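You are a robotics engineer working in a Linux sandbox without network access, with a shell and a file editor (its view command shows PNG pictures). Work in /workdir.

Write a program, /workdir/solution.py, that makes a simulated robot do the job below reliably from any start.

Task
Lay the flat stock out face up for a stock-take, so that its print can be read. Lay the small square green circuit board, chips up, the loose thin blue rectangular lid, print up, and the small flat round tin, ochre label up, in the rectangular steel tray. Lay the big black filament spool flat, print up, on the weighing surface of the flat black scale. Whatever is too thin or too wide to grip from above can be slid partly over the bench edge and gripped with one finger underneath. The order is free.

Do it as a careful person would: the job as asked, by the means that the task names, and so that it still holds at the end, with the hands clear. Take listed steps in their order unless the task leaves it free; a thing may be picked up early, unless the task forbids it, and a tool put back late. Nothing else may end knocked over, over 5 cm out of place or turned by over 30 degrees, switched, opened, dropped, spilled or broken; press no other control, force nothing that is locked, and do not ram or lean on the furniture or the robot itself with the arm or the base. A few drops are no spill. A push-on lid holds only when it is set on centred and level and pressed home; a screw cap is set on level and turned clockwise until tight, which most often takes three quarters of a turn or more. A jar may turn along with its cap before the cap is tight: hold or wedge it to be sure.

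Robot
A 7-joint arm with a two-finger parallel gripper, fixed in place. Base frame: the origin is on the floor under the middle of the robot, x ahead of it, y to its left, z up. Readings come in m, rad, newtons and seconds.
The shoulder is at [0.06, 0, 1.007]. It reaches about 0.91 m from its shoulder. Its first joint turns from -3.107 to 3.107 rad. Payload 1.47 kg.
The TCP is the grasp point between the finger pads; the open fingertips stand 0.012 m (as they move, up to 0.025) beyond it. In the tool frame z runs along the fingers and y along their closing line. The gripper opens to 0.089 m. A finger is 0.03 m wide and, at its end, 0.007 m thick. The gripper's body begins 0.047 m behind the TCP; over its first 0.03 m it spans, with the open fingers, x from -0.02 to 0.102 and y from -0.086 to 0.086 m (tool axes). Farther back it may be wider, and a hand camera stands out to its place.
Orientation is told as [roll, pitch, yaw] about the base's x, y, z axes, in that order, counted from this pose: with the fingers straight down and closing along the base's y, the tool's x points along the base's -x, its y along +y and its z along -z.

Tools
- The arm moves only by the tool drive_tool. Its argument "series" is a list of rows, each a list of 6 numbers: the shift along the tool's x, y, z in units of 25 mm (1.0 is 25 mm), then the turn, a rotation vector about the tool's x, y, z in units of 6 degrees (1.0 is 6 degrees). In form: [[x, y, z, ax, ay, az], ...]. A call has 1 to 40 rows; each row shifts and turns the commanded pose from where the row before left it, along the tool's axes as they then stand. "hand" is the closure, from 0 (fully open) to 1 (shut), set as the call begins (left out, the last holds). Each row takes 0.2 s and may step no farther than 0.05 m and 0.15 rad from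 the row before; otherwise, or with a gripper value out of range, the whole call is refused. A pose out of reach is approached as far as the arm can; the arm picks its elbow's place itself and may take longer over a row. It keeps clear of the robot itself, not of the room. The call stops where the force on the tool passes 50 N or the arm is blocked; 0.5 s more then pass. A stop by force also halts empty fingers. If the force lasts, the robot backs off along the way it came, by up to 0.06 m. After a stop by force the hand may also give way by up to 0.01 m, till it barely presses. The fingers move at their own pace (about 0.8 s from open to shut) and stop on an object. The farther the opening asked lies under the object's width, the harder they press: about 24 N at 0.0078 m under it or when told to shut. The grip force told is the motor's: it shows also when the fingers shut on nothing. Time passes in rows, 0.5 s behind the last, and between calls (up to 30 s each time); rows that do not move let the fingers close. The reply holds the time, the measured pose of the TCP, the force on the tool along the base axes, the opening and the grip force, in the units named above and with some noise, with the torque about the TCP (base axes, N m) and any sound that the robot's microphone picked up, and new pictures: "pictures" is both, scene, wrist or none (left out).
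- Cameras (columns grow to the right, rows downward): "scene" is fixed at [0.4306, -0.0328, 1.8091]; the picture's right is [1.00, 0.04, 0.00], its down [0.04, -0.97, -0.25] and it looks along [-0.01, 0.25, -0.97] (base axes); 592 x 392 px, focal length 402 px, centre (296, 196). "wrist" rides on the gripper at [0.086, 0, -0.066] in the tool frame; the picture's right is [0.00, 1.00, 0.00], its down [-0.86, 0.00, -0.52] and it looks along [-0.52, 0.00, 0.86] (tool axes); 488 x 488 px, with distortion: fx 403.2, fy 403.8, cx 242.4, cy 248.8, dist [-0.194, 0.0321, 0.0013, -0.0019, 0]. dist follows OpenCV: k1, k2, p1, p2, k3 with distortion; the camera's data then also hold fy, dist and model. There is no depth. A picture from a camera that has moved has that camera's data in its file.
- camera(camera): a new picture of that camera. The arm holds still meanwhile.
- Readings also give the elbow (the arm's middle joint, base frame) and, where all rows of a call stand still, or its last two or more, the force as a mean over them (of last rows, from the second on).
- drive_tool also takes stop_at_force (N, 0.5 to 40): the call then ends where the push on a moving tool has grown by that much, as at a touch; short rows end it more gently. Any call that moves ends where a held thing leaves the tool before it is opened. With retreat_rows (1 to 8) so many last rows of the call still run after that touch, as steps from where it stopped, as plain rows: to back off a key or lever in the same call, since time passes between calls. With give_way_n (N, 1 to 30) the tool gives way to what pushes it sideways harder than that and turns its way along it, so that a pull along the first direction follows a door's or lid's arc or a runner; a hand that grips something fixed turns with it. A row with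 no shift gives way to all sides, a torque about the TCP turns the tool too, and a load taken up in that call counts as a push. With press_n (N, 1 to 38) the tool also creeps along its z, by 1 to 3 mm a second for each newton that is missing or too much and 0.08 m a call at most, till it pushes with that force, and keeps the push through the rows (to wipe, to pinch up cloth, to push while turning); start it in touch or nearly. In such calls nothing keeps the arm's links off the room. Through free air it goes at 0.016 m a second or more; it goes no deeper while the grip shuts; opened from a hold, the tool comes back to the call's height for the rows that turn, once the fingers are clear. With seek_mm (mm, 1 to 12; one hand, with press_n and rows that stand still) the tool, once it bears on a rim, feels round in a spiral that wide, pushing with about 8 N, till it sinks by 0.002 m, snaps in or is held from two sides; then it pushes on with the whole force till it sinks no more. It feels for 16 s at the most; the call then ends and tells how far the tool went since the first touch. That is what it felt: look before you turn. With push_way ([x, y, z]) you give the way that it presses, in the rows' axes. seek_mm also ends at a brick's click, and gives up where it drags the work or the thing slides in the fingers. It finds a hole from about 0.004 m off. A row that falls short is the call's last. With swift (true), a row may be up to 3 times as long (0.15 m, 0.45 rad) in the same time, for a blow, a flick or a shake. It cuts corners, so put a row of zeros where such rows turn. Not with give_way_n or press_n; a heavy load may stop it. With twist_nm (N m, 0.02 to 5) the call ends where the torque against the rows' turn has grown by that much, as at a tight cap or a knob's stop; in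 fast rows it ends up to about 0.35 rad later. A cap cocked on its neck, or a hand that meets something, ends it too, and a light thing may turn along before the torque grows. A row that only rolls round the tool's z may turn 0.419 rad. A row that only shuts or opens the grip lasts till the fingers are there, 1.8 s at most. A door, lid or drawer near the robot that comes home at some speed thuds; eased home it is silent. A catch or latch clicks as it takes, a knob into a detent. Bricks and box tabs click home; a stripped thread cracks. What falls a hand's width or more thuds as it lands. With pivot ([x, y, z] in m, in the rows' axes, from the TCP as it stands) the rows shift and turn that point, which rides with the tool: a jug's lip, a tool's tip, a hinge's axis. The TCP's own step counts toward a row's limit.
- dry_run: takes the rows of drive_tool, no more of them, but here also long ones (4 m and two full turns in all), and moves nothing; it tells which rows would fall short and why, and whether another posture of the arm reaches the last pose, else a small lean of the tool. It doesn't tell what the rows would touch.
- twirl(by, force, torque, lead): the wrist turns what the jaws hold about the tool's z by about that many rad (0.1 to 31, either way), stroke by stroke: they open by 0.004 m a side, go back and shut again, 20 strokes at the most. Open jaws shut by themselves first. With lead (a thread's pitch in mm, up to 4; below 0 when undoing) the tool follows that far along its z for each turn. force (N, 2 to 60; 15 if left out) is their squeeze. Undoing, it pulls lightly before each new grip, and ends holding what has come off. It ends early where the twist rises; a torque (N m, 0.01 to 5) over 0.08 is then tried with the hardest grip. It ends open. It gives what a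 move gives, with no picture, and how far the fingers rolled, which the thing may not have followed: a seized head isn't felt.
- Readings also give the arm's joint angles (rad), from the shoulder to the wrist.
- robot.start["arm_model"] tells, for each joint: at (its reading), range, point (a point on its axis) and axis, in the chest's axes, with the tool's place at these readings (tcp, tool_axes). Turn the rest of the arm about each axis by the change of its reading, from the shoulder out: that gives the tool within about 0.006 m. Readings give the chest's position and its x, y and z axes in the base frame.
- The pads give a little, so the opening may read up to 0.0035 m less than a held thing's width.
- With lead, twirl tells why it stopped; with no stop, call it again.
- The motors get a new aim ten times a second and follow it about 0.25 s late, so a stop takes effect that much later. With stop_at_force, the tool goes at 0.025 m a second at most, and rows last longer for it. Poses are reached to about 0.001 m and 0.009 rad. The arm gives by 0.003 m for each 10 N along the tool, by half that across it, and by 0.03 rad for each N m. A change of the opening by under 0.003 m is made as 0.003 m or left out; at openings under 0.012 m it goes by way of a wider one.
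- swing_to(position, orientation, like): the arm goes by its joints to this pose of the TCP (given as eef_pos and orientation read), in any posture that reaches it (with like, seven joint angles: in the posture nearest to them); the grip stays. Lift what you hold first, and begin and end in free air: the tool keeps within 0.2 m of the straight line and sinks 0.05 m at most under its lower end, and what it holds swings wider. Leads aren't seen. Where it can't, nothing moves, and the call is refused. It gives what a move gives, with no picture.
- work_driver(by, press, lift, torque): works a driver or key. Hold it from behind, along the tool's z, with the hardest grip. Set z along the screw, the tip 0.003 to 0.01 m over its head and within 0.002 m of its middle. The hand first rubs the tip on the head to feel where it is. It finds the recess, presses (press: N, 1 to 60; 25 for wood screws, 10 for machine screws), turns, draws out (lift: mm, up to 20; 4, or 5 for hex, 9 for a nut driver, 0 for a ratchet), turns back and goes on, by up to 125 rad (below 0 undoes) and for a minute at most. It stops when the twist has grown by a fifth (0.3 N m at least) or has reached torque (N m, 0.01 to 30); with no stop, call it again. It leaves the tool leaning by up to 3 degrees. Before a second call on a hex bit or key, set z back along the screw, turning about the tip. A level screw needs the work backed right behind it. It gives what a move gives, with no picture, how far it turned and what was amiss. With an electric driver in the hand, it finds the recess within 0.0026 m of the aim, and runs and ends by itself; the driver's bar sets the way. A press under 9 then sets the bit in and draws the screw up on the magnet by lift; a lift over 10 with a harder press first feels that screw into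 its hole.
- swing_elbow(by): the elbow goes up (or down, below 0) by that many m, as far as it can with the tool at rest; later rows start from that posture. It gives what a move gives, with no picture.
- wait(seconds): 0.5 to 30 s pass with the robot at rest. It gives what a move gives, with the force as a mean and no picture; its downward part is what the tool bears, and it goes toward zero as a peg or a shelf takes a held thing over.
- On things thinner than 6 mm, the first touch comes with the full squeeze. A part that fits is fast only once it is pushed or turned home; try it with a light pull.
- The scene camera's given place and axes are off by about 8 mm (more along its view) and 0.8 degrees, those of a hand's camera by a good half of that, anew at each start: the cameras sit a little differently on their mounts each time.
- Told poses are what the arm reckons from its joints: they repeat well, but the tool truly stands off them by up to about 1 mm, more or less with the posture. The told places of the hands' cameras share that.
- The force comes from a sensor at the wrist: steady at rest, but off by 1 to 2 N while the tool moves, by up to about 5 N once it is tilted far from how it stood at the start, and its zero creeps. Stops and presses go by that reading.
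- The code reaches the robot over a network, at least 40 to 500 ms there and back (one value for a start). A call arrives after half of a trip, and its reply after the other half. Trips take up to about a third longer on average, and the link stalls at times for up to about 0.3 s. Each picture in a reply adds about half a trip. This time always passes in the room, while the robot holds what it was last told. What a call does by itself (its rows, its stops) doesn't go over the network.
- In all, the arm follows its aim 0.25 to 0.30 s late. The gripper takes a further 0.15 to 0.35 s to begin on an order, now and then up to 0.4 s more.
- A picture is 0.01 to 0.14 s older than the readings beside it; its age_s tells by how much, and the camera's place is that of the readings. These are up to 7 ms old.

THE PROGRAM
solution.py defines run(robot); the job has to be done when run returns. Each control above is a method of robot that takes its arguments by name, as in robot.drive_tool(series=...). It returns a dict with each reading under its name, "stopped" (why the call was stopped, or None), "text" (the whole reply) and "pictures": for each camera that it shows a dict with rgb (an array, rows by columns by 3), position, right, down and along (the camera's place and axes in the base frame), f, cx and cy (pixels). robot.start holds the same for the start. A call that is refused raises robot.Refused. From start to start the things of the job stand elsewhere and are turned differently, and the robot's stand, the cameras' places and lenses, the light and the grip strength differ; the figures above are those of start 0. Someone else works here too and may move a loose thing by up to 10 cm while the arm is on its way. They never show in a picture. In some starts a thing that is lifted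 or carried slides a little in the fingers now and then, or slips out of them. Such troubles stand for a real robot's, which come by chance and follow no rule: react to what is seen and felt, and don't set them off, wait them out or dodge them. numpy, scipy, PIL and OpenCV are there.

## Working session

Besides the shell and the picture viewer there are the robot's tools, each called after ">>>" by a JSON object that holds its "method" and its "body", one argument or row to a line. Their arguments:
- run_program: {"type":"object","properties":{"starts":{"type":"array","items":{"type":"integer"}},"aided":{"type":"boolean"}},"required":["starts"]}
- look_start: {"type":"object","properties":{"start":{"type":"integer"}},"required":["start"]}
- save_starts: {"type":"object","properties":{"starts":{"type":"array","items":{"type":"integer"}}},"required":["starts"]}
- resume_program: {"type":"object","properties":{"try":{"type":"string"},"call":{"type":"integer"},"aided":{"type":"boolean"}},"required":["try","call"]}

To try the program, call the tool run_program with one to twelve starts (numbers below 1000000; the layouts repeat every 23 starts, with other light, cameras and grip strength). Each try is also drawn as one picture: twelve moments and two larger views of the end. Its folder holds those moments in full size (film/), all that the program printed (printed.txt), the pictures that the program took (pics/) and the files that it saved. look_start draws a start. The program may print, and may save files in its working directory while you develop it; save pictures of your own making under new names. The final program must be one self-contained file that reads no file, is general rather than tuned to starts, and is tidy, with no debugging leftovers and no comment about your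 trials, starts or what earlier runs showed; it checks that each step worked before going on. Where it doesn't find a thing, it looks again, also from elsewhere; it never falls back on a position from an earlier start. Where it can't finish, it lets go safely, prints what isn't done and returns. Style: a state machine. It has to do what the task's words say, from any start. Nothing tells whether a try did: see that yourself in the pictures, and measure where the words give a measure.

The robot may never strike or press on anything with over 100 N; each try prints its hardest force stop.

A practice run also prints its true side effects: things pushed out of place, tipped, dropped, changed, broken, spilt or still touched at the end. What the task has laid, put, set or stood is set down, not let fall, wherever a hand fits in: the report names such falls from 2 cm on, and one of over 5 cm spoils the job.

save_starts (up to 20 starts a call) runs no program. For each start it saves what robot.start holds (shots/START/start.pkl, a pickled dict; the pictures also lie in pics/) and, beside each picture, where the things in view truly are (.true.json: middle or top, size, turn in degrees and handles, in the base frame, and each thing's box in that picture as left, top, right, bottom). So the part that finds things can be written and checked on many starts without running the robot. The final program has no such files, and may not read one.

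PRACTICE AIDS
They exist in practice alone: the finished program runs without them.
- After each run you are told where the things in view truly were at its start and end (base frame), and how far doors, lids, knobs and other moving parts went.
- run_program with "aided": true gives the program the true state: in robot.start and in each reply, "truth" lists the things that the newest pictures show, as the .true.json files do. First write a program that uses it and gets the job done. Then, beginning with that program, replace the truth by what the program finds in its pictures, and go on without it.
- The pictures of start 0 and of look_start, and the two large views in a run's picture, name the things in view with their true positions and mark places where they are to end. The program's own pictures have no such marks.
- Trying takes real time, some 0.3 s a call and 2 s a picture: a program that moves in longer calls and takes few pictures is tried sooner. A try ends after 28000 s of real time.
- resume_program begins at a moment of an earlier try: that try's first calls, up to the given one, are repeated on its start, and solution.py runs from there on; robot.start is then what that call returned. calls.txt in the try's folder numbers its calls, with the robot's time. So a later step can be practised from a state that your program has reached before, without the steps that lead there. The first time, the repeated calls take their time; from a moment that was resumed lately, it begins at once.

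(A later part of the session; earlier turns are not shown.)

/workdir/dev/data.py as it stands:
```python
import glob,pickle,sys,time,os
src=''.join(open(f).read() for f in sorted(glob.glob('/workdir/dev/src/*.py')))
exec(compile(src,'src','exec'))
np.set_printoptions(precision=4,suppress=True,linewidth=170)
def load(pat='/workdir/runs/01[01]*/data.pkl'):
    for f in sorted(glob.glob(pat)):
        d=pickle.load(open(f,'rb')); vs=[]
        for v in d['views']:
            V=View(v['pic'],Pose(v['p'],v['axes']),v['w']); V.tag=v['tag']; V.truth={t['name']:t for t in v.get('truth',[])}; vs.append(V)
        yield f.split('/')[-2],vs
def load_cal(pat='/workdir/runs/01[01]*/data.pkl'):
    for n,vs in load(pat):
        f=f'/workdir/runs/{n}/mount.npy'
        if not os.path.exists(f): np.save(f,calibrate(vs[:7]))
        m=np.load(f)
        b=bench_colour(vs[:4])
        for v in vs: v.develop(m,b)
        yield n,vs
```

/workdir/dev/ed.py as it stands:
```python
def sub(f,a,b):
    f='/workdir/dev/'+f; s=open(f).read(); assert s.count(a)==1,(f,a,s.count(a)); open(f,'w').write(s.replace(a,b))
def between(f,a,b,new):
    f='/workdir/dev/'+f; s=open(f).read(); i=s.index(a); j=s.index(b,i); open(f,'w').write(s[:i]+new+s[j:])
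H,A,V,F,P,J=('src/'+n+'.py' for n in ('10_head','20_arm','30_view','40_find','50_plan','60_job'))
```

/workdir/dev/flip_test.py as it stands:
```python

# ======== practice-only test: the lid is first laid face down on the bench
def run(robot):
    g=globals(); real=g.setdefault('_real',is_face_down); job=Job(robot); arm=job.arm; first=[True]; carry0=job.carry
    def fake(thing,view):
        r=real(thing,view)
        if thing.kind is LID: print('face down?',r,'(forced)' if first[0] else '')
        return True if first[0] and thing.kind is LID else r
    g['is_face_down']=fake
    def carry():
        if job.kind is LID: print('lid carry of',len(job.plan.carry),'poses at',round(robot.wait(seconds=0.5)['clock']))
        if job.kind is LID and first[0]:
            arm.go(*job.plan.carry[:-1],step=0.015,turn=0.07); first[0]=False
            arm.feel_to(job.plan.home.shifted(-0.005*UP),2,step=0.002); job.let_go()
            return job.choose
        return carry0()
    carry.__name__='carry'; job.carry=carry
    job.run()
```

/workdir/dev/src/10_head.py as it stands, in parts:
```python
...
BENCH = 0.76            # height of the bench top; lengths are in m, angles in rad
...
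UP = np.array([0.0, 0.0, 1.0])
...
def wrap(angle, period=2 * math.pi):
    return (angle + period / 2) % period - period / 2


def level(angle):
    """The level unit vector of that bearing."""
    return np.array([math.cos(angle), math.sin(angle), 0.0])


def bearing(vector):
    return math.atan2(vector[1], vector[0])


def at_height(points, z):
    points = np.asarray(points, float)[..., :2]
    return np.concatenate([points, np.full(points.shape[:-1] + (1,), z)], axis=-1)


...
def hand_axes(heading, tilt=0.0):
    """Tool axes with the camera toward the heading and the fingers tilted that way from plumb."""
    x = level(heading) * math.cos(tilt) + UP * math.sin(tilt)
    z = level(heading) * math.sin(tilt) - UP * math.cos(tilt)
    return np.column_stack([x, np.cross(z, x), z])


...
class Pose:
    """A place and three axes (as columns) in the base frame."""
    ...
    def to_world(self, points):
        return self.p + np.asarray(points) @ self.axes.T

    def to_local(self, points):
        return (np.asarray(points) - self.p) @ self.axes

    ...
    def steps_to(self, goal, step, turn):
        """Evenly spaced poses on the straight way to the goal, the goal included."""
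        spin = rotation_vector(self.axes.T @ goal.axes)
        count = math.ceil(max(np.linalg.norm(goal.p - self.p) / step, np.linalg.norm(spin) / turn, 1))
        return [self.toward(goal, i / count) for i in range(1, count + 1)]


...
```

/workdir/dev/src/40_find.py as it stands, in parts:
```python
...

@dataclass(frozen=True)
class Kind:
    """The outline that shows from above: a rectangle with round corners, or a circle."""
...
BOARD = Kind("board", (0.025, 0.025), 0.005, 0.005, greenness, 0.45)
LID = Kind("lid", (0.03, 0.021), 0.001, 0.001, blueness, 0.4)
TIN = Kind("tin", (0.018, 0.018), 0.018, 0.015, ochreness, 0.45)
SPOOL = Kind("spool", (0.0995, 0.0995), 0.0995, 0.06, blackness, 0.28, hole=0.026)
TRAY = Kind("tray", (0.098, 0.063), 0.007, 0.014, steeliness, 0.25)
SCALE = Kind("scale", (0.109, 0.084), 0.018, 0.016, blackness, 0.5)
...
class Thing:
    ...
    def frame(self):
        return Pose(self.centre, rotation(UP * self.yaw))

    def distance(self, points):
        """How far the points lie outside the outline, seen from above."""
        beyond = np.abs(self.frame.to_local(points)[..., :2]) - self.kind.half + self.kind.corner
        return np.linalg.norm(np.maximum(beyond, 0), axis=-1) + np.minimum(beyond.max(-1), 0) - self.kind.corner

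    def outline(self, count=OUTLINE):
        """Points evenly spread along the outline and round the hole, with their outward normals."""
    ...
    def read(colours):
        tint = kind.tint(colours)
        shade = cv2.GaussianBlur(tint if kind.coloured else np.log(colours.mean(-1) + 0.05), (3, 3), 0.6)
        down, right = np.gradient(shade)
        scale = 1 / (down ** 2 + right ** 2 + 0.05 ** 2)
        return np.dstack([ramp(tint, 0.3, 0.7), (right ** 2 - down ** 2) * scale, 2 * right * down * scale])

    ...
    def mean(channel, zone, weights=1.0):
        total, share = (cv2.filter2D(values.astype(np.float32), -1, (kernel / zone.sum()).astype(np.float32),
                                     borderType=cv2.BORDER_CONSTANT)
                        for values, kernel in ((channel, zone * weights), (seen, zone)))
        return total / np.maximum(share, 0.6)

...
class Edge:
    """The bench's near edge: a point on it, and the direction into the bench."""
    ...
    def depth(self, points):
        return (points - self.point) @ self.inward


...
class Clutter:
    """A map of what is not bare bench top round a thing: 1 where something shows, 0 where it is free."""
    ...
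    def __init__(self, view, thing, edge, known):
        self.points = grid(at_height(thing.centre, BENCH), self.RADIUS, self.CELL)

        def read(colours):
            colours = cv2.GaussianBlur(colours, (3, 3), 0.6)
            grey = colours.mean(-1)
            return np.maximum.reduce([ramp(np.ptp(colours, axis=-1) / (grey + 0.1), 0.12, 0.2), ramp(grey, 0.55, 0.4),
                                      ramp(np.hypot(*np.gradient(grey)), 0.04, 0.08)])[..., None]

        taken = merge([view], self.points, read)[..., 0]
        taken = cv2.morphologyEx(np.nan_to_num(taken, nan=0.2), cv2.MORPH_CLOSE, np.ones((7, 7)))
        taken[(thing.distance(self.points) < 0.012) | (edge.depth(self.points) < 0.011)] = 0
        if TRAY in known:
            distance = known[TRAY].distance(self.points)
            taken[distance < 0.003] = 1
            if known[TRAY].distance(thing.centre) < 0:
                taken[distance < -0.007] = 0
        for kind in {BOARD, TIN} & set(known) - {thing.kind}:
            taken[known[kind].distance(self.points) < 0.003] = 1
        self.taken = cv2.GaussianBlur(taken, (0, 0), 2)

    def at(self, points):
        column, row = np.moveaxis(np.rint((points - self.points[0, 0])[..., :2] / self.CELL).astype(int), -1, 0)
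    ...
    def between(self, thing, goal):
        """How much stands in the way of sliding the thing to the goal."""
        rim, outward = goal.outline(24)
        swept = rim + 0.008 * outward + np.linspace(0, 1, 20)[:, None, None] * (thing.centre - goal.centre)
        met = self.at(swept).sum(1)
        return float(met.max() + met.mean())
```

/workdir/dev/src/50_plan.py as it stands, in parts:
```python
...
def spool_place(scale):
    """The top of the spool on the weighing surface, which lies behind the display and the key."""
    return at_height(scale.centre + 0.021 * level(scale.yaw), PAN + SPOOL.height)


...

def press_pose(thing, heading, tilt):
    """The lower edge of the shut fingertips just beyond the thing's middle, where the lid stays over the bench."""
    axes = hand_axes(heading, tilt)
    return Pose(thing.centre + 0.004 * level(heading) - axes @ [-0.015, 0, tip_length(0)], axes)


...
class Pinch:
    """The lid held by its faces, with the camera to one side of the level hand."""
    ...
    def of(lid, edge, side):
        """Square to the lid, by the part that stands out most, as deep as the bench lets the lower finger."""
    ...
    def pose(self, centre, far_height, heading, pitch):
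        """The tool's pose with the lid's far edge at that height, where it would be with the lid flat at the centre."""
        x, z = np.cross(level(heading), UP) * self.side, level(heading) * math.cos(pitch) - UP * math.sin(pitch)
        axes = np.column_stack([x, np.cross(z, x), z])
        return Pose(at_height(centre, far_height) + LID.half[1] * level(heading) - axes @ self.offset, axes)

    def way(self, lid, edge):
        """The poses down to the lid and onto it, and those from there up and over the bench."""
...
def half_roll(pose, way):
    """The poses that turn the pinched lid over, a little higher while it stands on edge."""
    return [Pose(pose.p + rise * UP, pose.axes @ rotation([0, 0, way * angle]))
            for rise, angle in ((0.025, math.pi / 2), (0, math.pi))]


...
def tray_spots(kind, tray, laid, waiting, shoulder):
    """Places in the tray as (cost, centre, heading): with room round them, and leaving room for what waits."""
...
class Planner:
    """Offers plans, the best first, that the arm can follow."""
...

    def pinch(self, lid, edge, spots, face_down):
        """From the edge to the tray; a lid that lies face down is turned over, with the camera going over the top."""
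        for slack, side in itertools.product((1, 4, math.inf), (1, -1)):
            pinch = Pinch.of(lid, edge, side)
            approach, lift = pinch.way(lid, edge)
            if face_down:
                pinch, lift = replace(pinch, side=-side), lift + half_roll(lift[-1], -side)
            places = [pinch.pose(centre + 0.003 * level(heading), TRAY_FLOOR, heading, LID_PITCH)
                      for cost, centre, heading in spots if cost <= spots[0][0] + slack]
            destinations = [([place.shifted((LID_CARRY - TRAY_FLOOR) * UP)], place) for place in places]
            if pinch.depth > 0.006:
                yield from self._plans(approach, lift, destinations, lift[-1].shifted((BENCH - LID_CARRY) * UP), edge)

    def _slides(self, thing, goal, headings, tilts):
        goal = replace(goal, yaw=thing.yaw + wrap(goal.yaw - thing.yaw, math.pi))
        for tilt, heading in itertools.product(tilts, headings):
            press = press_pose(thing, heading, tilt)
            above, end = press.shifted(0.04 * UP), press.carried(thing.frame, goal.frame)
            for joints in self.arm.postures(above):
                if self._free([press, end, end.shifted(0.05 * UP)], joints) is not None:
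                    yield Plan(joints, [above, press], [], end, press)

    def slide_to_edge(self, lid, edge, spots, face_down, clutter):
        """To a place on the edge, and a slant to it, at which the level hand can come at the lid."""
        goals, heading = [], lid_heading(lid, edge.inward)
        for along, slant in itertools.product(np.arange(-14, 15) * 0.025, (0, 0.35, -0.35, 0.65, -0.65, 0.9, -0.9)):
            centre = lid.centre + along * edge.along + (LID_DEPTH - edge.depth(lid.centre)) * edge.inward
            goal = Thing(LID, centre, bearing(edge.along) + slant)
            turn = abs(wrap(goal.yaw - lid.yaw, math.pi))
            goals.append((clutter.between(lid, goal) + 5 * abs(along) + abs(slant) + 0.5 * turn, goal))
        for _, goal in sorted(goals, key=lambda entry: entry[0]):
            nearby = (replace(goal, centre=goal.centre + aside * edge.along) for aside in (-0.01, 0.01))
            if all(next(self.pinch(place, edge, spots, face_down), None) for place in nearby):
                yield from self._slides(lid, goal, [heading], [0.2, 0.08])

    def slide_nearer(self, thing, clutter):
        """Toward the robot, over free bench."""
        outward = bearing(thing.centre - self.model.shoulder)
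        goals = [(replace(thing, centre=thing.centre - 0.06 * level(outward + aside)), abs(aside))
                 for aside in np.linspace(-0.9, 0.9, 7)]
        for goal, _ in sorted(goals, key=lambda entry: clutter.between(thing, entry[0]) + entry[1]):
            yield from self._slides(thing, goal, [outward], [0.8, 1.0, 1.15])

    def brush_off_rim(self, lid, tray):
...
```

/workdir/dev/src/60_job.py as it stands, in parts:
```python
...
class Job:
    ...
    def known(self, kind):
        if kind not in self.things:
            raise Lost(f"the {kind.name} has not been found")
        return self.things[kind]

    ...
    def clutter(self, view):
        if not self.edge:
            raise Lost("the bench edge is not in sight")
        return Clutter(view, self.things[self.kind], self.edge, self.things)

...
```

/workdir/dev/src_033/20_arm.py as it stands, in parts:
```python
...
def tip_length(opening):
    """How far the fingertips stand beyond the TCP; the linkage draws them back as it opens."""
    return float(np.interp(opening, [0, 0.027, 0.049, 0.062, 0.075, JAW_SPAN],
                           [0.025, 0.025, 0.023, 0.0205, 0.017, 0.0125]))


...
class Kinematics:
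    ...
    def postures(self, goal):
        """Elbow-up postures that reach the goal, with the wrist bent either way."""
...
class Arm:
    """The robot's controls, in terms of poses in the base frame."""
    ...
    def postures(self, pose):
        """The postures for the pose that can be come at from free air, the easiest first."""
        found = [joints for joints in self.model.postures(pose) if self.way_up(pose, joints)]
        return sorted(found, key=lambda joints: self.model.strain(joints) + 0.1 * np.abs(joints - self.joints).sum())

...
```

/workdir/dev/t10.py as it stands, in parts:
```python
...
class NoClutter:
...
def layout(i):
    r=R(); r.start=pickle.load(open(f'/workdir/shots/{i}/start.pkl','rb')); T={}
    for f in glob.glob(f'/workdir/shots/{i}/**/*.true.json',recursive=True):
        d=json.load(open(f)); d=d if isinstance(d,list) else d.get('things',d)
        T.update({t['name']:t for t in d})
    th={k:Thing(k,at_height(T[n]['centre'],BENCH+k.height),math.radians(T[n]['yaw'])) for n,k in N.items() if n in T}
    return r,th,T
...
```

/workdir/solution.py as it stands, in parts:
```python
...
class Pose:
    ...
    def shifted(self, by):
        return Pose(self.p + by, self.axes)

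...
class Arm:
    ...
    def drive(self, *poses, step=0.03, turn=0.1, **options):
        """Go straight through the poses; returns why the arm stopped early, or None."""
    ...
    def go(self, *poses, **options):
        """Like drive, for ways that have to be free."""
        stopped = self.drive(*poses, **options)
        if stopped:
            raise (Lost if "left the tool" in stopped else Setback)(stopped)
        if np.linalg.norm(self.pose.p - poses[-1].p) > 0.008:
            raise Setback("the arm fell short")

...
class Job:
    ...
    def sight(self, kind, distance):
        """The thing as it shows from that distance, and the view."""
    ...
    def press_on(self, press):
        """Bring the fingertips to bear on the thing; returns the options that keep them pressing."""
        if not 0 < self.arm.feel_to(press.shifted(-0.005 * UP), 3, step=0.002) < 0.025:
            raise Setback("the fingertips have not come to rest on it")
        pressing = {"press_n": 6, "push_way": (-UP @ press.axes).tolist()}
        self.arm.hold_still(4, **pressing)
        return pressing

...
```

>>> {"method": "run_program", "body": {
  "starts": [5,2,13]
}}

```text
start 5: the program ran to its end; ended at 532 s after 265 calls; force stops 0; side effects: none; picture: runs/041_start5/film.png
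truly, at the start (base frame, m): power board middle [0.882, -0.016, 0.765], turned -65.0 degrees; steel charging tray middle [0.798, -0.133, 0.767], turned -57.0 degrees; screw box lid middle [0.516, 0.106, 0.761], turned -45.0 degrees; flux tin middle [0.589, 0.001, 0.767], turned -119.0 degrees; black filament spool middle [0.448, 0.262, 0.79], turned -137.0 degrees; kitchen scale pan top [0.235, 0.497, 0.778], turned -45.0 degrees; sponge middle [0.474, 0.516, 0.776]; paint brush middle [0.605, 0.378, 0.768], turned -45.0 degrees; kitchen scale tare button middle [0.201, 0.385, 0.779], slid to -0.0 (shut 0.0, open 0.002); flux remover button middle [0.29, 0.651, 0.893], slid to -0.0 (shut 0.0, open 0.003); kitchen scale middle [0.223, 0.484, 0.769], turned -45.0 degrees; wire offcut middle [0.53, 0.551, 0.761], turned -25.0 degrees; wire offcut middle [0.556, 0.541, 0.761], turned 85.0 degrees; flux remover can middle [0.29, 0.651, 0.822], turned -45.0 degrees; white propeller middle [0.704, 0.209, 0.769], turned -45.0 degrees
truly, at the end (base frame, m): power board middle [0.955, -0.08, 0.765], turned -61.0 degrees; steel charging tray middle [0.798, -0.133, 0.767], turned -57.0 degrees; screw box lid middle [0.836, -0.166, 0.765], turned -116.0 degrees; flux tin middle [0.788, -0.134, 0.771], turned -108.0 degrees; black filament spool middle [0.235, 0.503, 0.808], turned -137.0 degrees; checker load key middle [0.878, 0.079, 0.783], slid to -0.0 (shut 0.0, open 0.002); battery checker middle [0.859, 0.11, 0.774], turned -45.0 degrees; radio throttle stick middle [0.997, 0.049, 0.821], turned to -25.0 degrees (shut -25.0, open 25.0); tool drawer middle [0.814, -0.063, 0.655], slid to 0.0 (shut 0.0, open 0.32); radio power key middle [1.034, 0.023, 0.801],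 slid to -0.0 (shut 0.0, open 0.002); radio roll stick middle [1.069, -0.006, 0.823], turned to -0.0 degrees (shut -25.0, open 25.0); radio transmitter middle [1.062, 0.051, 0.78], turned -45.0 degrees; long cable small plug middle [1.068, -0.149, 0.763], turned 45.0 degrees; white propeller middle [0.704, 0.209, 0.769], turned -45.0 degrees; short cable small plug middle [1.118, -0.142, 0.763], turned 45.0 degrees
truly, parts that move: kitchen scale tare button slides from 0 (shut) to 2 (open) mm: -0 at the start, -0 to -0 on the way, -0 at the end; flux remover button slides from 0 (shut) to 3 (open) mm: -0 at the start, -0 to -0 on the way, -0 at the end; thrust stand arm key slides from 0 (shut) to 2 (open) mm: -0 at the start, -0 to -0 on the way, -0 at the end; thrust stand throttle dial turns from 0 (shut) to 180 (open) degrees: 0 at the start, 0 to 0 on the way, 0 at the end; checker load key slides from 0 (shut) to 2 (open) mm: -0 at the start, -0 to -0 on the way, -0 at the end; tape drawer slides from 0 (shut) to 320 (open) mm: 0 at the start, 0 to 0 on the way, 0 at the end; spares drawer slides from 0 (shut) to 320 (open) mm: 0 at the start, 0 to 0 on the way, 0 at the end; radio throttle stick turns from -25 (shut) to 25 (open) degrees: -25 at the start, -25 to -25 on the way, -25 at the end
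face down? False (forced)
lid carry of 7 poses at 168
face down? True 
lid carry of 7 poses at 261
face down? False 
board, grip: it has moved
face down? False 
board, slide_nearer: no way to take it and lay it was found
face down? False 
board, slide_nearer: no way to take it and lay it was found
face down? False 
face down? False 
board, slide_nearer: no way to take it and lay it was found
face down? False 
board, slide_nearer: no way to take it and lay it was found
face down? False 
board, slide_nearer: no way to take it and lay it was found
face down? False 
board, slide_nearer: no way to take it and lay it was found
face down? False 
board, slide_nearer: no way to take it and lay it was found
face down? False 
board, slide_nearer: no way to take it and lay it was found
face down? False 
done: the spool face up in its place, the scale
done: the lid face up in its place, the tray
NOT DONE: the board face up in its place, the tray
done: the tin face up in its place, the tray

start 2: the program ran to its end; ended at 679 s after 268 calls; force stops 0; side effects: charge tray was pushed out of place; picture: runs/041_start2/film.png
truly, at the start (base frame, m): power board middle [0.753, -0.11, 0.765], turned 59.0 degrees; steel charging tray middle [0.39, -0.14, 0.767], turned -90.0 degrees; screw box lid middle [0.39, 0.06, 0.761], turned -90.0 degrees; flux tin middle [0.728, 0.02, 0.767], turned -53.0 degrees; black filament spool middle [0.415, 0.249, 0.79], turned 154.0 degrees; kitchen scale pan top [0.468, 0.535, 0.778], turned -90.0 degrees; checker load key middle [0.627, -0.215, 0.783], slid to -0.0 (shut 0.0, open 0.002); battery checker middle [0.635, -0.18, 0.774], turned -90.0 degrees; radio throttle stick middle [0.69, -0.32, 0.821], turned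 to -25.0 degrees (shut -25.0, open 25.0); radio power key middle [0.698, -0.365, 0.801], slid to -0.0 (shut 0.0, open 0.002); radio roll stick middle [0.702, -0.41, 0.823], turned to -0.0 degrees (shut -25.0, open 25.0); radio transmitter middle [0.737, -0.365, 0.78], turned -90.0 degrees; radio arm key middle [0.753, -0.305, 0.801], slid to -0.0 (shut 0.0, open 0.002); white propeller middle [0.595, 0.0, 0.769], turned -90.0 degrees; long cable small plug middle [0.6, -0.511, 0.763], turned 0.0 degrees; short cable small plug middle [0.64, -0.541, 0.763], turned 0.0 degrees
truly, at the end (base frame, m): power board middle [0.449, -0.312, 0.769], turned 120.0 degrees; steel charging tray middle [0.429, -0.324, 0.767], turned -59.0 degrees; screw box lid middle [0.318, -0.238, 0.761], turned -61.0 degrees; flux tin middle [0.422, -0.365, 0.771], turned -91.0 degrees; black filament spool middle [0.471, 0.538, 0.808], turned 154.0 degrees; kitchen scale pan top [0.468, 0.535, 0.778], turned -90.0 degrees; checker load key middle [0.627, -0.215, 0.783], slid to -0.0 (shut 0.0, open 0.002); radio throttle stick middle [0.69, -0.32, 0.821], turned to -25.0 degrees (shut -25.0, open 25.0); battery checker middle [0.635, -0.18, 0.774], turned -90.0 degrees; radio roll stick middle [0.702, -0.41, 0.823], turned to -0.0 degrees (shut -25.0, open 25.0); radio transmitter middle [0.737, -0.365, 0.78], turned -90.0 degrees; long cable small plug middle [0.6, -0.511, 0.763], turned 0.0 degrees; white propeller middle [0.595, 0.0, 0.769], turned -90.0 degrees
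truly, parts that move: checker load key slides from 0 (shut) to 2 (open) mm: -0 at the start, -0 to -0 on the way, -0 at the end; radio throttle stick turns from -25 (shut) to 25 (open) degrees: -25 at the start, -25 to -25 on the way, -25 at the end; radio power key slides from 0 (shut) to 2 (open) mm: -0 at the start, -0 to -0 on the way, -0 at the end; radio roll stick turns from -25 (shut) to 25 (open) degrees: -0 at the start, -0 to -0 on the way, -0 at the end; radio arm key slides from 0 (shut) to 2 (open) mm: -0 at the start, -0 to -0 on the way, -0 at the end; kitchen scale tare button slides from 0 (shut) to 2 (open) mm: -0 at the start, -0 to -0 on the way, -0 at the end; flux remover button slides from 0 (shut) to 3 (open) mm: -0 at the start, -0 to -0 on the way, -0 at the end; charger start key slides from 0 (shut) to 2 (open) mm: -0 at the start, -0 to -0 on the way, -0 at the end
face down? False (forced)
lid, slide_lid: it does not follow the fingers
face down? False (forced)
lid, slide_lid: it does not follow the fingers
face down? False (forced)
lid, slide_lid: it does not follow the fingers
face down? False (forced)
lid, slide_lid: it does not follow the fingers
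face down? False (forced)
lid, slide_lid: it does not follow the fingers
face down? False (forced)
lid, slide_lid: it does not follow the fingers
face down? False (forced)
lid, slide_lid: it does not follow the fingers
face down? False (forced)
lid, slide_lid: it does not follow the fingers
face down? False (forced)
lid, slide_lid: it does not follow the fingers
done: the spool face up in its place, the scale
NOT DONE: the lid face up in its place, the tray
done: the board face up in its place, the tray
done: the tin face up in its place, the tray

start 13: the program ran to its end; ended at 363 s after 176 calls; force stops 0; side effects: none; picture: runs/041_start13/film.png
truly, at the start (base frame, m): power board middle [0.817, 0.072, 0.765], turned 140.0 degrees; steel charging tray middle [0.866, -0.067, 0.767], turned -143.0 degrees; screw box lid middle [0.587, 0.106, 0.761], turned -45.0 degrees; flux tin middle [0.698, 0.19, 0.767], turned -60.0 degrees; black filament spool middle [0.444, 0.314, 0.79], turned -125.0 degrees; kitchen scale pan top [0.306, 0.497, 0.778], turned -45.0 degrees; kitchen scale tare button middle [0.271, 0.385, 0.779], slid to -0.0 (shut 0.0, open 0.002)
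truly, at the end (base frame, m): power board middle [0.895, -0.032, 0.769], turned 172.0 degrees; steel charging tray middle [0.866, -0.067, 0.767], turned -143.0 degrees; screw box lid middle [0.846, -0.119, 0.765], turned -143.0 degrees; flux tin middle [0.816, -0.073, 0.771], turned -158.0 degrees; black filament spool middle [0.308, 0.501, 0.808], turned -125.0 degrees; kitchen scale pan top [0.306, 0.497, 0.778], turned -45.0 degrees; flux remover button middle [0.36, 0.651, 0.893], slid to -0.0 (shut 0.0, open 0.003); kitchen scale tare button middle [0.271, 0.385, 0.779], slid to -0.0 (shut 0.0, open 0.002); kitchen scale middle [0.293, 0.484, 0.769], turned -45.0 degrees; flux remover can middle [0.36, 0.651, 0.822], turned -45.0 degrees; sponge middle [0.544, 0.516, 0.776]
truly, parts that move: kitchen scale tare button slides from 0 (shut) to 2 (open) mm: -0 at the start, -0 to -0 on the way, -0 at the end; flux remover button slides from 0 (shut) to 3 (open) mm: -0 at the start, -0 to -0 on the way, -0 at the end; thrust stand arm key slides from 0 (shut) to 2 (open) mm: -0 at the start, -0 to -0 on the way, -0 at the end; checker load key slides from 0 (shut) to 2 (open) mm: -0 at the start, -0 to -0 on the way, -0 at the end; radio throttle stick turns from -25 (shut) to 25 (open) degrees: -25 at the start, -25 to -25 on the way, -25 at the end; radio power key slides from 0 (shut) to 2 (open) mm: -0 at the start, -0 to -0 on the way, -0 at the end; radio roll stick turns from -25 (shut) to 25 (open) degrees: -0 at the start, -0 to -0 on the way, -0 at the end; radio arm key slides from 0 (shut) to 2 (open) mm: -0 at the start, -0 to -0 on the way, -0 at the end
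face down? False (forced)
lid carry of 7 poses at 157
face down? True 
lid carry of 7 poses at 241
face down? False 
face down? False 
face down? False 
done: the spool face up in its place, the scale
done: the lid face up in its place, the tray
done: the board face up in its place, the tray
done: the tin face up in its place, the tray
```

```bash
cd /workdir && cp dev/solution_033.py solution.py && python - <<'E'
import cv2,numpy as np,glob,os
ims=[]
for f in sorted(glob.glob('runs/041_start2/film/*.png'))[3:12]:
    im=cv2.imread(f); h,w=im.shape[:2]; c=im[int(h*0.15):int(h*0.75),int(w*0.05):int(w*0.85)]
    c=cv2.resize(c,(426,200),interpolation=cv2.INTER_AREA); cv2.putText(c,os.path.basename(f),(5,15),0,0.5,(0,0,255),1); ims.append(c)
cv2.imwrite('dev/m2.png',np.vstack([np.hstack(ims[i:i+3]) for i in (0,3,6)]))
E
```

```text
(no output)
```

View /workdir/dev/m2.png

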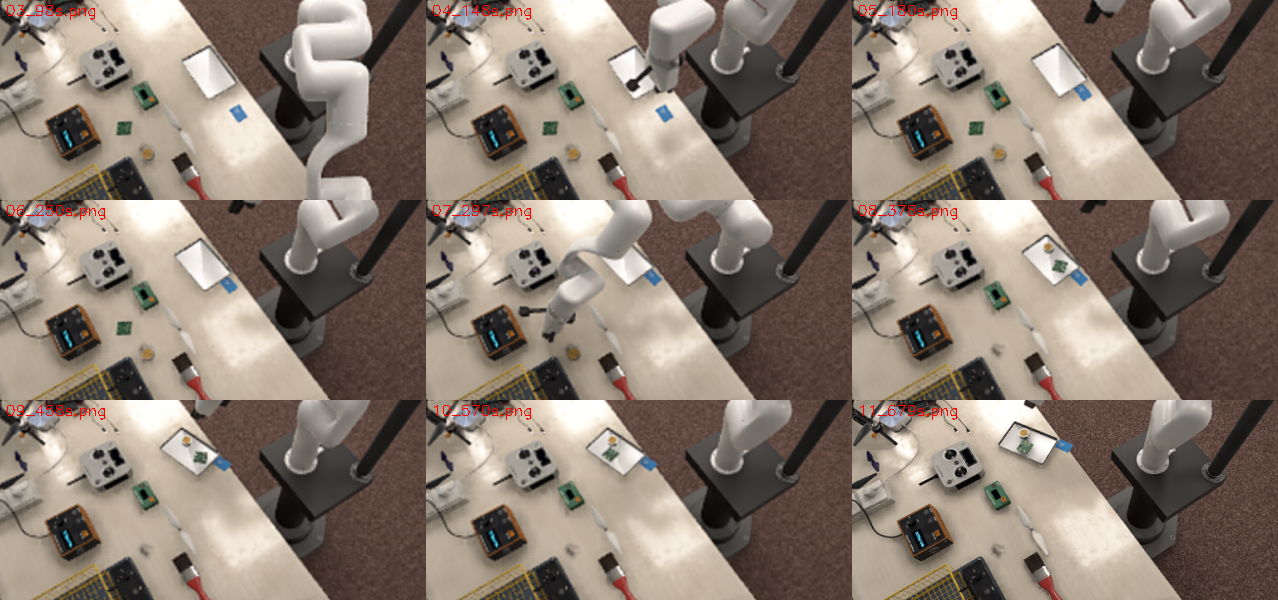

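```bash
cd /workdir/dev && cat t10.py | cut -c1-220 | head -50; ls ../shots | tr '\n' ' '; python - <<'E'
import json,glob
j=json.load(open(sorted(glob.glob('/workdir/shots/2/pics/*scene.true.json'))[0])); 
t=j if isinstance(j,list) else j.get('things',j)
print(type(j), [ (x['name'],x.get('centre'),x.get('size')) for x in t][:40])
E
```

```text
from data import *
import json
class R: pass
class NoClutter:
    def __init__(s,things): s.things=things
    between=Clutter.between
    def at(s,p): return np.max([(t.distance(p)<0.003)*1.0 for t in s.things],axis=0)
N={'power board':BOARD,'steel charging tray':TRAY,'screw box lid':LID,'flux tin':TIN,'black filament spool':SPOOL,'kitchen scale':SCALE}
def layout(i):
    r=R(); r.start=pickle.load(open(f'/workdir/shots/{i}/start.pkl','rb')); T={}
    for f in glob.glob(f'/workdir/shots/{i}/**/*.true.json',recursive=True):
        d=json.load(open(f)); d=d if isinstance(d,list) else d.get('things',d)
        T.update({t['name']:t for t in d})
    th={k:Thing(k,at_height(T[n]['centre'],BENCH+k.height),math.radians(T[n]['yaw'])) for n,k in N.items() if n in T}
    return r,th,T
if __name__=='__main__':
  for i in map(int,sys.argv[1:]):
    r,th,T=layout(i); r.start.setdefault('stopped',None); arm=Arm(r); P=Planner(arm); sh=arm.model.shoulder
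    inward=level(0 if i==2 else math.pi/4)
    if SCALE not in th:
        al=np.cross(inward,UP); c=th[LID].centre
        th[SCALE]=Thing(SCALE,at_height((c@inward+0.06)*inward+al*{2:-0.475,17:-0.475,16:-0.475}.get(i,-0.475)+al*(c@al),BENCH+.016),0)
    if len(th)<6: print(i,'missing',[k.name for k in N.values() if k not in th]); continue
    inward=level(0 if i==2 else math.pi/4); edge=Edge(at_height(th[LID].centre-0.08*inward,BENCH),inward)
    cl=lambda k: NoClutter([t for kk,t in th.items() if kk is not k and kk is not SPOOL])
    t0=time.time(); s='%2d'%i
    p=next(P.spool(th[SPOOL],replace(th[SCALE],yaw=bearing(inward)),cl(SPOOL)),None)
    s+=' spool %s'%(p and '%.0f'%math.degrees(wrap(bearing(p.place.axes[:,1])-bearing(-inward))))
    spots=tray_spots(LID,th[TRAY],[],[BOARD,TIN],sh)
    P.tall=Thing(SPOOL,spool_place(replace(th[SCALE],yaw=bearing(inward))),0); g=next(P.slide_to_edge(th[LID],edge,spots,cl(LID)),None)
    if not g: print(s,'NO LID'); continue
    f=th[LID].frame.carried(g.approach[-1],g.place); g=Thing(LID,f.p,bearing(f.axes[:,0])); p=next(P.pinch(g,edge,spots))
    s+=' | lid u %.2f v %.2f along %.3f slant %.2f side %d cl %.3f'%(th[LID].centre@edge.along,edge.point@inward,(g.centre-th[LID].centre)@edge.along,wrap(g.yaw-bearing(edge.along),math.pi),np.sign(p.place.axes[:,0]@np.c
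    h=bearing(p.place.axes[:,2]); sp=min(spots,key=lambda q:abs(wrap(q[2]-h))+np.linalg.norm((q[1]-p.place.p)[:2]))
    laid=[Thing(LID,sp[1],h+math.pi/2)]; s+=' c%.1f'%sp[0]
    for k,w in ((BOARD,[TIN]),(TIN,[])):
        spots=tray_spots(k,th[TRAY],laid,w,sh); p=next(P.from_above(th[k],spots,cl(k)),None)
        if not p: s+=' NO '+k.name; break
        h=bearing(p.place.axes[:,0]); sp=min(spots,key=lambda q:abs(wrap(q[2]-h))+np.linalg.norm((q[1]-p.place.p)[:2]))
        laid.append(Thing(k,sp[1],h)); s+=' | %s tilt %.2f c%.1f'%(k.name,math.acos(-p.place.axes[2,2]),sp[0])
    print(s,'%.0fs'%(time.time()-t0),flush=True)
0 1 10 11 12 13 14 15 16 17 18 19 2 20 21 22 3 4 5 6 7 8 9 <class 'dict'> [('power board', [0.753, -0.11, 0.765], [0.05, 0.05, 0.01]), ('steel charging tray', [0.39, -0.14, 0.767], [0.2, 0.13, 0.014]), ('screw box lid', [0.39, 0.06, 0.761], [0.06, 0.042, 0.001]), ('flux tin', [0.728, 0.02, 0.767], [0.042, 0.042, 0.015]), ('black filament spool', [0.415, 0.249, 0.79], [0.2, 0.2, 0.06]), ('kitchen scale pan', None, [0.146, 0.14]), ('checker load key', [0.627, -0.215, 0.783], None), ('battery checker', [0.635, -0.18, 0.774], [0.1, 0.06, 0.029]), ('radio throttle stick', [0.69, -0.32, 0.821], None), ('radio power key', [0.698, -0.365, 0.801], None), ('radio roll stick', [0.702, -0.41, 0.823], None), ('radio transmitter', [0.737, -0.365, 0.78], [0.168, 0.225, 0.04]), ('radio arm key', [0.753, -0.305, 0.801], None), ('white propeller', [0.595, 0.0, 0.769], [0.216, 0.036, 0.018]), ('long cable small plug', [0.6, -0.511, 0.763], [0.01, 0.006, 0.022]), ('short cable small plug', [0.64, -0.541, 0.763], [0.01, 0.006, 0.022])]
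```

```bash
cd /workdir/dev && python - <<'E'
from ed import *
sub(F,'''        self.taken = cv2.GaussianBlur(taken, (0, 0), 2)
''','''        self.taken = cv2.GaussianBlur(taken, (0, 0), 2)
        self.others = [other for other in known.values() if other.kind is not thing.kind]
''')
s=open('/workdir/dev/'+F).read()
s=s.replace('''        return float(met.max() + met.mean())
''','''        return float(met.max() + met.mean())

    def blocks(self, thing, goal):
        """Whether sliding the thing to the goal would push one of the things of the job."""
        rim = thing.outline(48)[0]
        local = thing.frame.to_local(rim)
        swept = np.array([frame.to_world(local) for frame in thing.frame.steps_to(goal.frame, 0.005, 0.1)])
        return any(other.distance(swept).min() < min(other.distance(rim).min(), 0.004) - 0.001 for other in self.others)
''')
open('/workdir/dev/'+F,'w').write(s)
sub(P,'''            goal = Thing(LID, centre, bearing(edge.along) + slant)
            turn = abs(wrap(goal.yaw - lid.yaw, math.pi))
            goals.append((clutter.between(lid, goal) + 5 * abs(along) + abs(slant) + 0.5 * turn, goal))
''','''            turn = wrap(bearing(edge.along) + slant - lid.yaw, math.pi)
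            goal = Thing(LID, centre, lid.yaw + turn)
            goals.append((clutter.between(lid, goal) + 5 * abs(along) + abs(slant) + 0.5 * abs(turn), goal))
''')
sub(P,'''        goal = replace(goal, yaw=thing.yaw + wrap(goal.yaw - thing.yaw, math.pi))
''','')
sub(P,'''            if all(next(self.pinch(place, edge, spots, face_down), None) for place in nearby):
''','''            pinches = (next(self.pinch(place, edge, spots, face_down), None) for place in nearby)
            if not clutter.blocks(lid, goal) and all(pinches):
''')
sub(P,'''            yield from self._slides(thing, goal, [outward], [0.8, 1.0, 1.15])
''','''            if not clutter.blocks(thing, goal):
                yield from self._slides(thing, goal, [outward], [0.8, 1.0, 1.15])
''')
between(P,'''    def pinch(self, lid, edge, spots, face_down):''','''            places = [pinch.pose(centre + 0.003''','''    def pinch(self, lid, edge, spots, face_down):
        """From the edge to the tray; a lid that lies face down is turned over on the way."""
        for slack, side, roll in itertools.product((1, 4, math.inf), (1, -1), (1, -1) if face_down else (0,)):
            pinch = Pinch.of(lid, edge, side)
            approach, lift = pinch.way(lid, edge)
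            if roll:
                pinch, lift = replace(pinch, side=-side), lift + half_roll(lift[-1], roll)
''')
E
cat > t30.py <<'E'
from t10 import *
NoClutter.blocks=Clutter.blocks
def setup(i):
    r,th,T=layout(i); r.start.setdefault('stopped',None); arm=Arm(r); P=Planner(arm)
    inward=level(0 if i==2 else math.pi/4)
    if SCALE not in th:
        al=np.cross(inward,UP); c=th[LID].centre
        th[SCALE]=Thing(SCALE,at_height((c@inward+0.06)*inward+al*-0.475+al*(c@al),BENCH+.016),0)
    th[SCALE]=replace(th[SCALE],yaw=bearing(inward))
    edge=Edge(at_height(th[LID].centre-0.08*inward,BENCH),inward)
    th[SPOOL]=P.tall=Thing(SPOOL,spool_place(th[SCALE]),0)
    return arm,P,th,edge
def cl(th,k):
    c=NoClutter([t for kk,t in th.items() if kk is not k]); c.others=c.things; return c
if __name__=='__main__':
    for i in range(23):
        arm,P,th,edge=setup(i); sh=arm.model.shoulder
        if TRAY not in th: print(i,'missing'); continue
        spots=tray_spots(LID,th[TRAY],[],[BOARD,TIN],sh); s='%2d'%i
        for fd in (False,True):
            t0=time.time(); g=next(P.slide_to_edge(th[LID],edge,spots,fd,cl(th,LID)),None)
            s+=' | '+('NONE' if not g else 'along %.3f'%((g.place.p-g.approach[-1].p)@edge.along))+' %.0fs'%(time.time()-t0)
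        print(s,'| far',[(k.name,round(float(np.linalg.norm(th[k].centre-sh)),2)) for k in (BOARD,TIN,TRAY) if k in th],flush=True)
E
OMP_NUM_THREADS=1 timeout 560 python t30.py
```

```text
 0 | along -0.000 0s | along -0.000 0s | far [('board', 0.84), ('tin', 0.72), ('tray', 0.64)]
 1 | along -0.000 0s | along -0.000 0s | far [('board', 0.82), ('tin', 0.59), ('tray', 0.65)]
 2 | along -0.250 3s | along -0.250 6s | far [('board', 0.74), ('tin', 0.71), ('tray', 0.43)]
 3 | along 0.050 0s | along 0.050 1s | far [('board', 0.61), ('tin', 0.72), ('tray', 0.67)]
 4 | along 0.050 0s | along 0.050 1s | far [('board', 0.8), ('tin', 0.56), ('tray', 0.76)]
 5 | along -0.000 0s | along -0.000 1s | far [('board', 0.86), ('tin', 0.58), ('tray', 0.79)]
 6 | along 0.025 0s | along 0.025 1s | far [('board', 0.75), ('tin', 0.63), ('tray', 0.81)]
 7 | along -0.000 0s | along -0.000 0s | far [('board', 0.59), ('tin', 0.64), ('tray', 0.75)]
 8 | along 0.000 0s | along 0.000 0s | far [('board', 0.71), ('tin', 0.62), ('tray', 0.76)]
 9 | along -0.000 0s | along -0.000 1s | far [('board', 0.73), ('tin', 0.53), ('tray', 0.81)]
10 | along -0.000 0s | along 0.050 3s | far [('board', 0.66), ('tin', 0.78), ('tray', 0.82)]
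11 | along 0.050 0s | along 0.050 1s | far [('board', 0.61), ('tin', 0.57), ('tray', 0.74)]
12 | along -0.000 0s | along -0.000 0s | far [('board', 0.78), ('tin', 0.58), ('tray', 0.75)]
13 | along 0.000 0s | along 0.000 0s | far [('board', 0.8), ('tin', 0.7), ('tray', 0.84)]
14 | along -0.000 0s | along -0.000 1s | far [('board', 0.81), ('tin', 0.62), ('tray', 0.74)]
15 | along -0.000 0s | along -0.000 0s | far [('board', 0.75), ('tin', 0.61), ('tray', 0.61)]
16 | along 0.150 1s | along 0.150 2s | far [('board', 0.74), ('tin', 0.56), ('tray', 0.6)]
17 | along 0.250 3s | along 0.250 7s | far [('board', 0.71), ('tin', 0.59), ('tray', 0.57)]
18 | along -0.000 0s | along -0.000 0s | far [('board', 0.64), ('tin', 0.45), ('tray', 0.81)]
19 | along -0.000 0s | along -0.000 0s | far [('board', 0.81), ('tin', 0.59), ('tray', 0.76)]
20 | along -0.000 0s | along -0.000 0s | far [('board', 0.65), ('tin', 0.54), ('tray', 0.71)]
21 | along 0.050 0s | along 0.050 1s | far [('board', 0.84), ('tin', 0.64), ('tray', 0.71)]
22 | along 0.000 0s | along 0.000 1s | far [('board', 0.65), ('tin', 0.62), ('tray', 0.81)]
```

```bash
cd /workdir/dev && cat > t31.py <<'E'
from t30 import *
arm,P,th,edge=setup(5); P.tall=None; sh=arm.model.shoulder; M=arm.model
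print(M.low,M.high)
for tilt in (0.8,0.9,1.0,1.08,1.15,1.25):
    best=0
    for r in np.arange(0.84,0.96,0.004):
        t=Thing(BOARD,at_height(sh+r*level(-0.09),0.765),0.0)
        if next(P._slides(t,replace(t,centre=t.centre-0.06*level(-0.09)),[-0.09],[tilt]),None): best=r
    bs=0
    for r in np.arange(0.84,0.96,0.004):
        t=Thing(BOARD,at_height(sh+r*level(-0.09),0.765),0.0)
        if M.postures(press_pose(t,-0.09,tilt)): bs=r
    print(tilt,'plan to',round(best,3),'press posture to',round(bs,3))
print('case',np.linalg.norm((np.array([0.955,-0.08])-sh[:2])))
E
OMP_NUM_THREADS=1 python t31.py
```

```text
[-3.0543 -2.0246 -3.0543 -0.0524 -3.0543 -1.6581 -3.0543] [3.0543 2.0595 3.0543 3.1591 3.0543 3.1067 3.0543]
0.8 plan to 0.872 press posture to 0.872
0.9 plan to 0.88 press posture to 0.88
1.0 plan to 0.888 press posture to 0.888
1.08 plan to 0.888 press posture to 0.888
1.15 plan to 0.888 press posture to 0.888
1.25 plan to 0.884 press posture to 0.884
case 0.8983602005877152
```

```bash
cd /workdir/dev && python - <<'E'
from ed import *
between(P,'def press_pose(','@dataclass(frozen=True)\nclass Pinch','''def press_pose(point, heading, tilt):
    """The lower edge of the shut fingertips on the point."""
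    axes = hand_axes(heading, tilt)
    return Pose(point - axes @ [-0.015, 0, tip_length(0)], axes)


''')
sub(P,'''    def _slides(self, thing, goal, headings, tilts):
''','''    def _slides(self, thing, goal, headings, tilts, ahead=0.004):
        """Plans to draw the thing to the goal, pressing that far beyond its middle."""
''')
sub(P,"press = press_pose(thing, heading, tilt)","press = press_pose(thing.centre + ahead * level(heading), heading, tilt)")
sub(P,"[outward], [0.8, 1.0, 1.15])","[outward], [0.8, 1.05], -0.6 * thing.kind.half[0])")
sub(P,'"""Toward the robot, over free bench."""','"""Toward the robot, over free bench, by its near side."""')
E
cat > t32.py <<'E'
from t30 import *
from multiprocessing import Pool
def one(a):
    i,seed=a; rng=np.random.default_rng(seed*100+i); arm,P,th,edge=setup(i); sh=arm.model.shoulder
    k=[LID,TRAY,LID,TRAY,TIN][seed%5]
    for _ in range(200):
        t=replace(th[k],centre=th[k].centre+rng.uniform(0.05,0.1)*level(rng.uniform(0,6.283)))
        rim=t.outline()[0]
        if edge.depth(rim).min()>0.005 and all(o.distance(rim).min()>0.003 and t.distance(o.centre)>0 for kk,o in th.items() if kk is not k): break
    d=t.centre-th[k].centre; th[k]=t
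    spots=tray_spots(LID,th[TRAY],[],[BOARD,TIN],sh); t0=time.time()
    g=next(P.slide_to_edge(th[LID],edge,spots,False,cl(th,LID)),None) if spots else None
    out=(i,k.name,round(float(d@edge.along),3),round(float(d@edge.inward),3),len(spots),g and round(float((g.place.p-g.approach[-1].p)@edge.along),3),round(time.time()-t0),round(float(np.linalg.norm((th[TRAY].centre-sh)[:2])),3))
    if not g or out[6]>8: print(out,flush=True)
    return out
if __name__=='__main__':
    with Pool(2) as p: R=p.map(one,[(i,s) for s in range(10) for i in range(23)],chunksize=1)
    print(len(R),sum(r[5] is None for r in R))
E
OMP_NUM_THREADS=1 timeout 570 python t32.py
```

```text
(17, 'lid', -0.089, -0.007, 52, 0.35, 10, 0.525)
230 0
```

```bash
cd /workdir/dev && python - <<'E'
from ed import *
sub(P,"np.arange(-14, 15) * 0.025","np.arange(-20, 21) * 0.025")
E
cat > t33.py <<'E'
from t30 import *
from multiprocessing import Pool
def one(a):
    i,seed=a; rng=np.random.default_rng(seed*100+i); arm,P,th,edge=setup(i); sh=arm.model.shoulder
    spots=tray_spots(LID,th[TRAY],[],[BOARD,TIN],sh)
    g=next(P.slide_to_edge(th[LID],edge,spots,False,cl(th,LID))); a=g.place.p+0.05*edge.inward
    def ok(t):
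        rim=t.outline()[0]
        return edge.depth(rim).min()>0.003 and all(o.distance(rim).min()>0.001 and t.distance(o.centre)>0 for kk,o in th.items() if kk is not t.kind)
    b=spots[rng.integers(4)][1]
    if seed%2:
        for _ in range(200):
            t=replace(th[TRAY],centre=th[TRAY].centre+rng.uniform(0.05,0.1)*level(rng.uniform(0,6.283)))
            if ok(t): th[TRAY]=t; break
    for _ in range(500):
        t=Thing(LID,at_height(a+rng.uniform(0.3,1)*(b-a)+rng.normal(0,0.015,3),BENCH+.001),rng.uniform(0,3.14))
        if ok(t): th[LID]=t; break
    spots=tray_spots(LID,th[TRAY],[],[BOARD,TIN],sh); t0=time.time(); fd=seed%3==2
    g=next(P.slide_to_edge(th[LID],edge,spots,fd,cl(th,LID)),None) if spots else None; g2='-'
    if not g:
        th2={k:t for k,t in th.items() if k not in (BOARD,TIN)}
        g2=bool(next(P.slide_to_edge(th[LID],edge,spots,fd,cl(th2,LID)),None))
    out=(i,seed,fd,len(spots),g and round(float((g.place.p-g.approach[-1].p)@edge.along),3),round(time.time()-t0),'depth %.3f'%edge.depth(th[LID].centre),'tray %.3f'%th[TRAY].distance(th[LID].centre),'without board, tin:',g2)
    if not g or out[5]>10: print(out,flush=True)
    return out
if __name__=='__main__':
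    with Pool(2) as p: R=p.map(one,[(i,s) for s in range(9) for i in range(23)],chunksize=1)
    print(len(R),sum(r[4] is None for r in R))
E
OMP_NUM_THREADS=1 timeout 570 python t33.py
```

```text
(5, 1, False, 45, None, 26, 'depth 0.091', 'tray 0.032', 'without board, tin:', False)
(20, 1, False, 50, None, 3, 'depth 0.092', 'tray 0.042', 'without board, tin:', True)
(7, 4, False, 44, None, 1, 'depth 0.129', 'tray 0.032', 'without board, tin:', True)
(2, 5, True, 52, -0.27, 11, 'depth 0.083', 'tray 0.133', 'without board, tin:', '-')
(21, 5, True, 56, None, 46, 'depth 0.176', 'tray 0.040', 'without board, tin:', False)
(7, 6, False, 44, None, 1, 'depth 0.103', 'tray 0.033', 'without board, tin:', True)
```

```bash
cd /workdir/dev && cat > t34.py <<'E'
from t30 import *
ims=[]
for i,seed in ((5,1),(21,5),(20,1),(7,4)):
    rng=np.random.default_rng(seed*100+i); arm,P,th,edge=setup(i); sh=arm.model.shoulder
    spots=tray_spots(LID,th[TRAY],[],[BOARD,TIN],sh)
    g=next(P.slide_to_edge(th[LID],edge,spots,False,cl(th,LID))); a=g.place.p+0.05*edge.inward
    def ok(t):
        rim=t.outline()[0]
        return edge.depth(rim).min()>0.003 and all(o.distance(rim).min()>0.001 and t.distance(o.centre)>0 for kk,o in th.items() if kk is not t.kind)
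    b=spots[rng.integers(4)][1]
    if seed%2:
        for _ in range(200):
            t=replace(th[TRAY],centre=th[TRAY].centre+rng.uniform(0.05,0.1)*level(rng.uniform(0,6.283)))
            if ok(t): th[TRAY]=t; break
    for _ in range(500):
        t=Thing(LID,at_height(a+rng.uniform(0.3,1)*(b-a)+rng.normal(0,0.015,3),BENCH+.001),rng.uniform(0,3.14))
        if ok(t): th[LID]=t; break
    im=np.full((320,320,3),255,np.uint8); px=lambda p:np.int32(np.c_[np.atleast_2d(p)[:,0]*300+10,200-np.atleast_2d(p)[:,1]*300])
    for k,t in th.items(): cv2.polylines(im,[px(t.outline()[0][:120])],True,(255,0,0) if k is LID else (0,0,0))
    cv2.polylines(im,[px(np.array([edge.point-edge.along,edge.point+edge.along]))],False,(0,150,0)); cv2.circle(im,tuple(map(int,px(sh)[0])),4,(0,0,255),-1)
    ims.append(im)
cv2.imwrite('m1.png',np.hstack(ims))
E
OMP_NUM_THREADS=1 python t34.py
```

```text
(no output)
```

View /workdir/dev/m1.png

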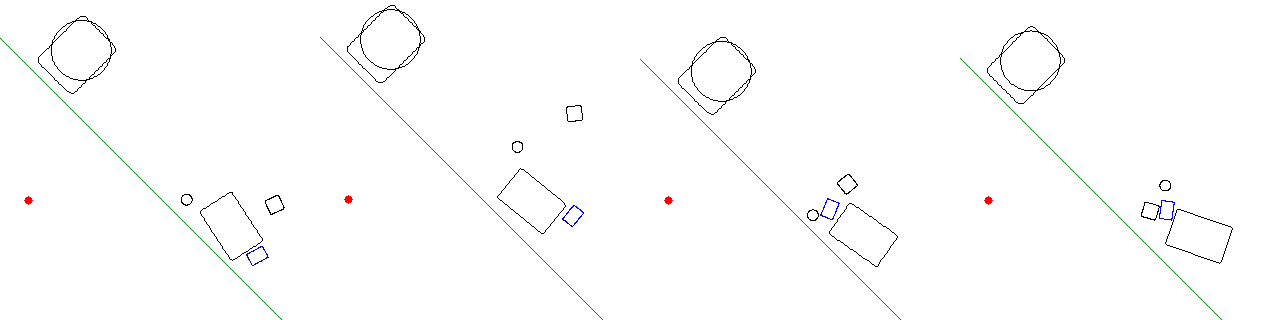

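```bash
cd /workdir/dev && cat > far_test.py <<'E'
    tfa=job.take_from_above; once=[True]
    def take_from_above():
        if job.kind is BOARD and once[0]:
            once[0]=False; thing,view=job.sight(BOARD,0.3); d=at_height(thing.centre-arm.model.shoulder,0); r=np.linalg.norm(d)
            if r>0.78:
                h=bearing(d); goal=replace(thing,centre=thing.centre+(0.902-r)*level(h-0.0))
                if 'blocked' not in once:
                    job.approach(job.planner._slides(thing,goal,[h],[1.05],-0.015),0)
                    press=job.plan.approach[-1]; pressing,shift=job.press_on(press),job.plan.place.p-press.p
                    arm.drive(arm.pose.shifted(shift),step=0.002,**pressing); arm.go(arm.pose.shifted(0.03*UP),step=0.006)
                    job.things[BOARD]=goal; t,_=job.sight(BOARD,0.3); print('board pushed out to %.3f'%np.linalg.norm((t.centre-arm.model.shoulder)[:2]))
        return tfa()
    job.take_from_above=take_from_above
    job.run()
E
(cat src/*.py; head -n -1 flip_test.py; cat far_test.py) | sed "s/if thing.kind is LID: print('face down?'/if thing.kind is LID and (r or first[0]): print('face down?'/" > ../solution.py; python -m py_compile ../solution.py; awk 'length>120' src/*.py
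```

```text
(no output)
```

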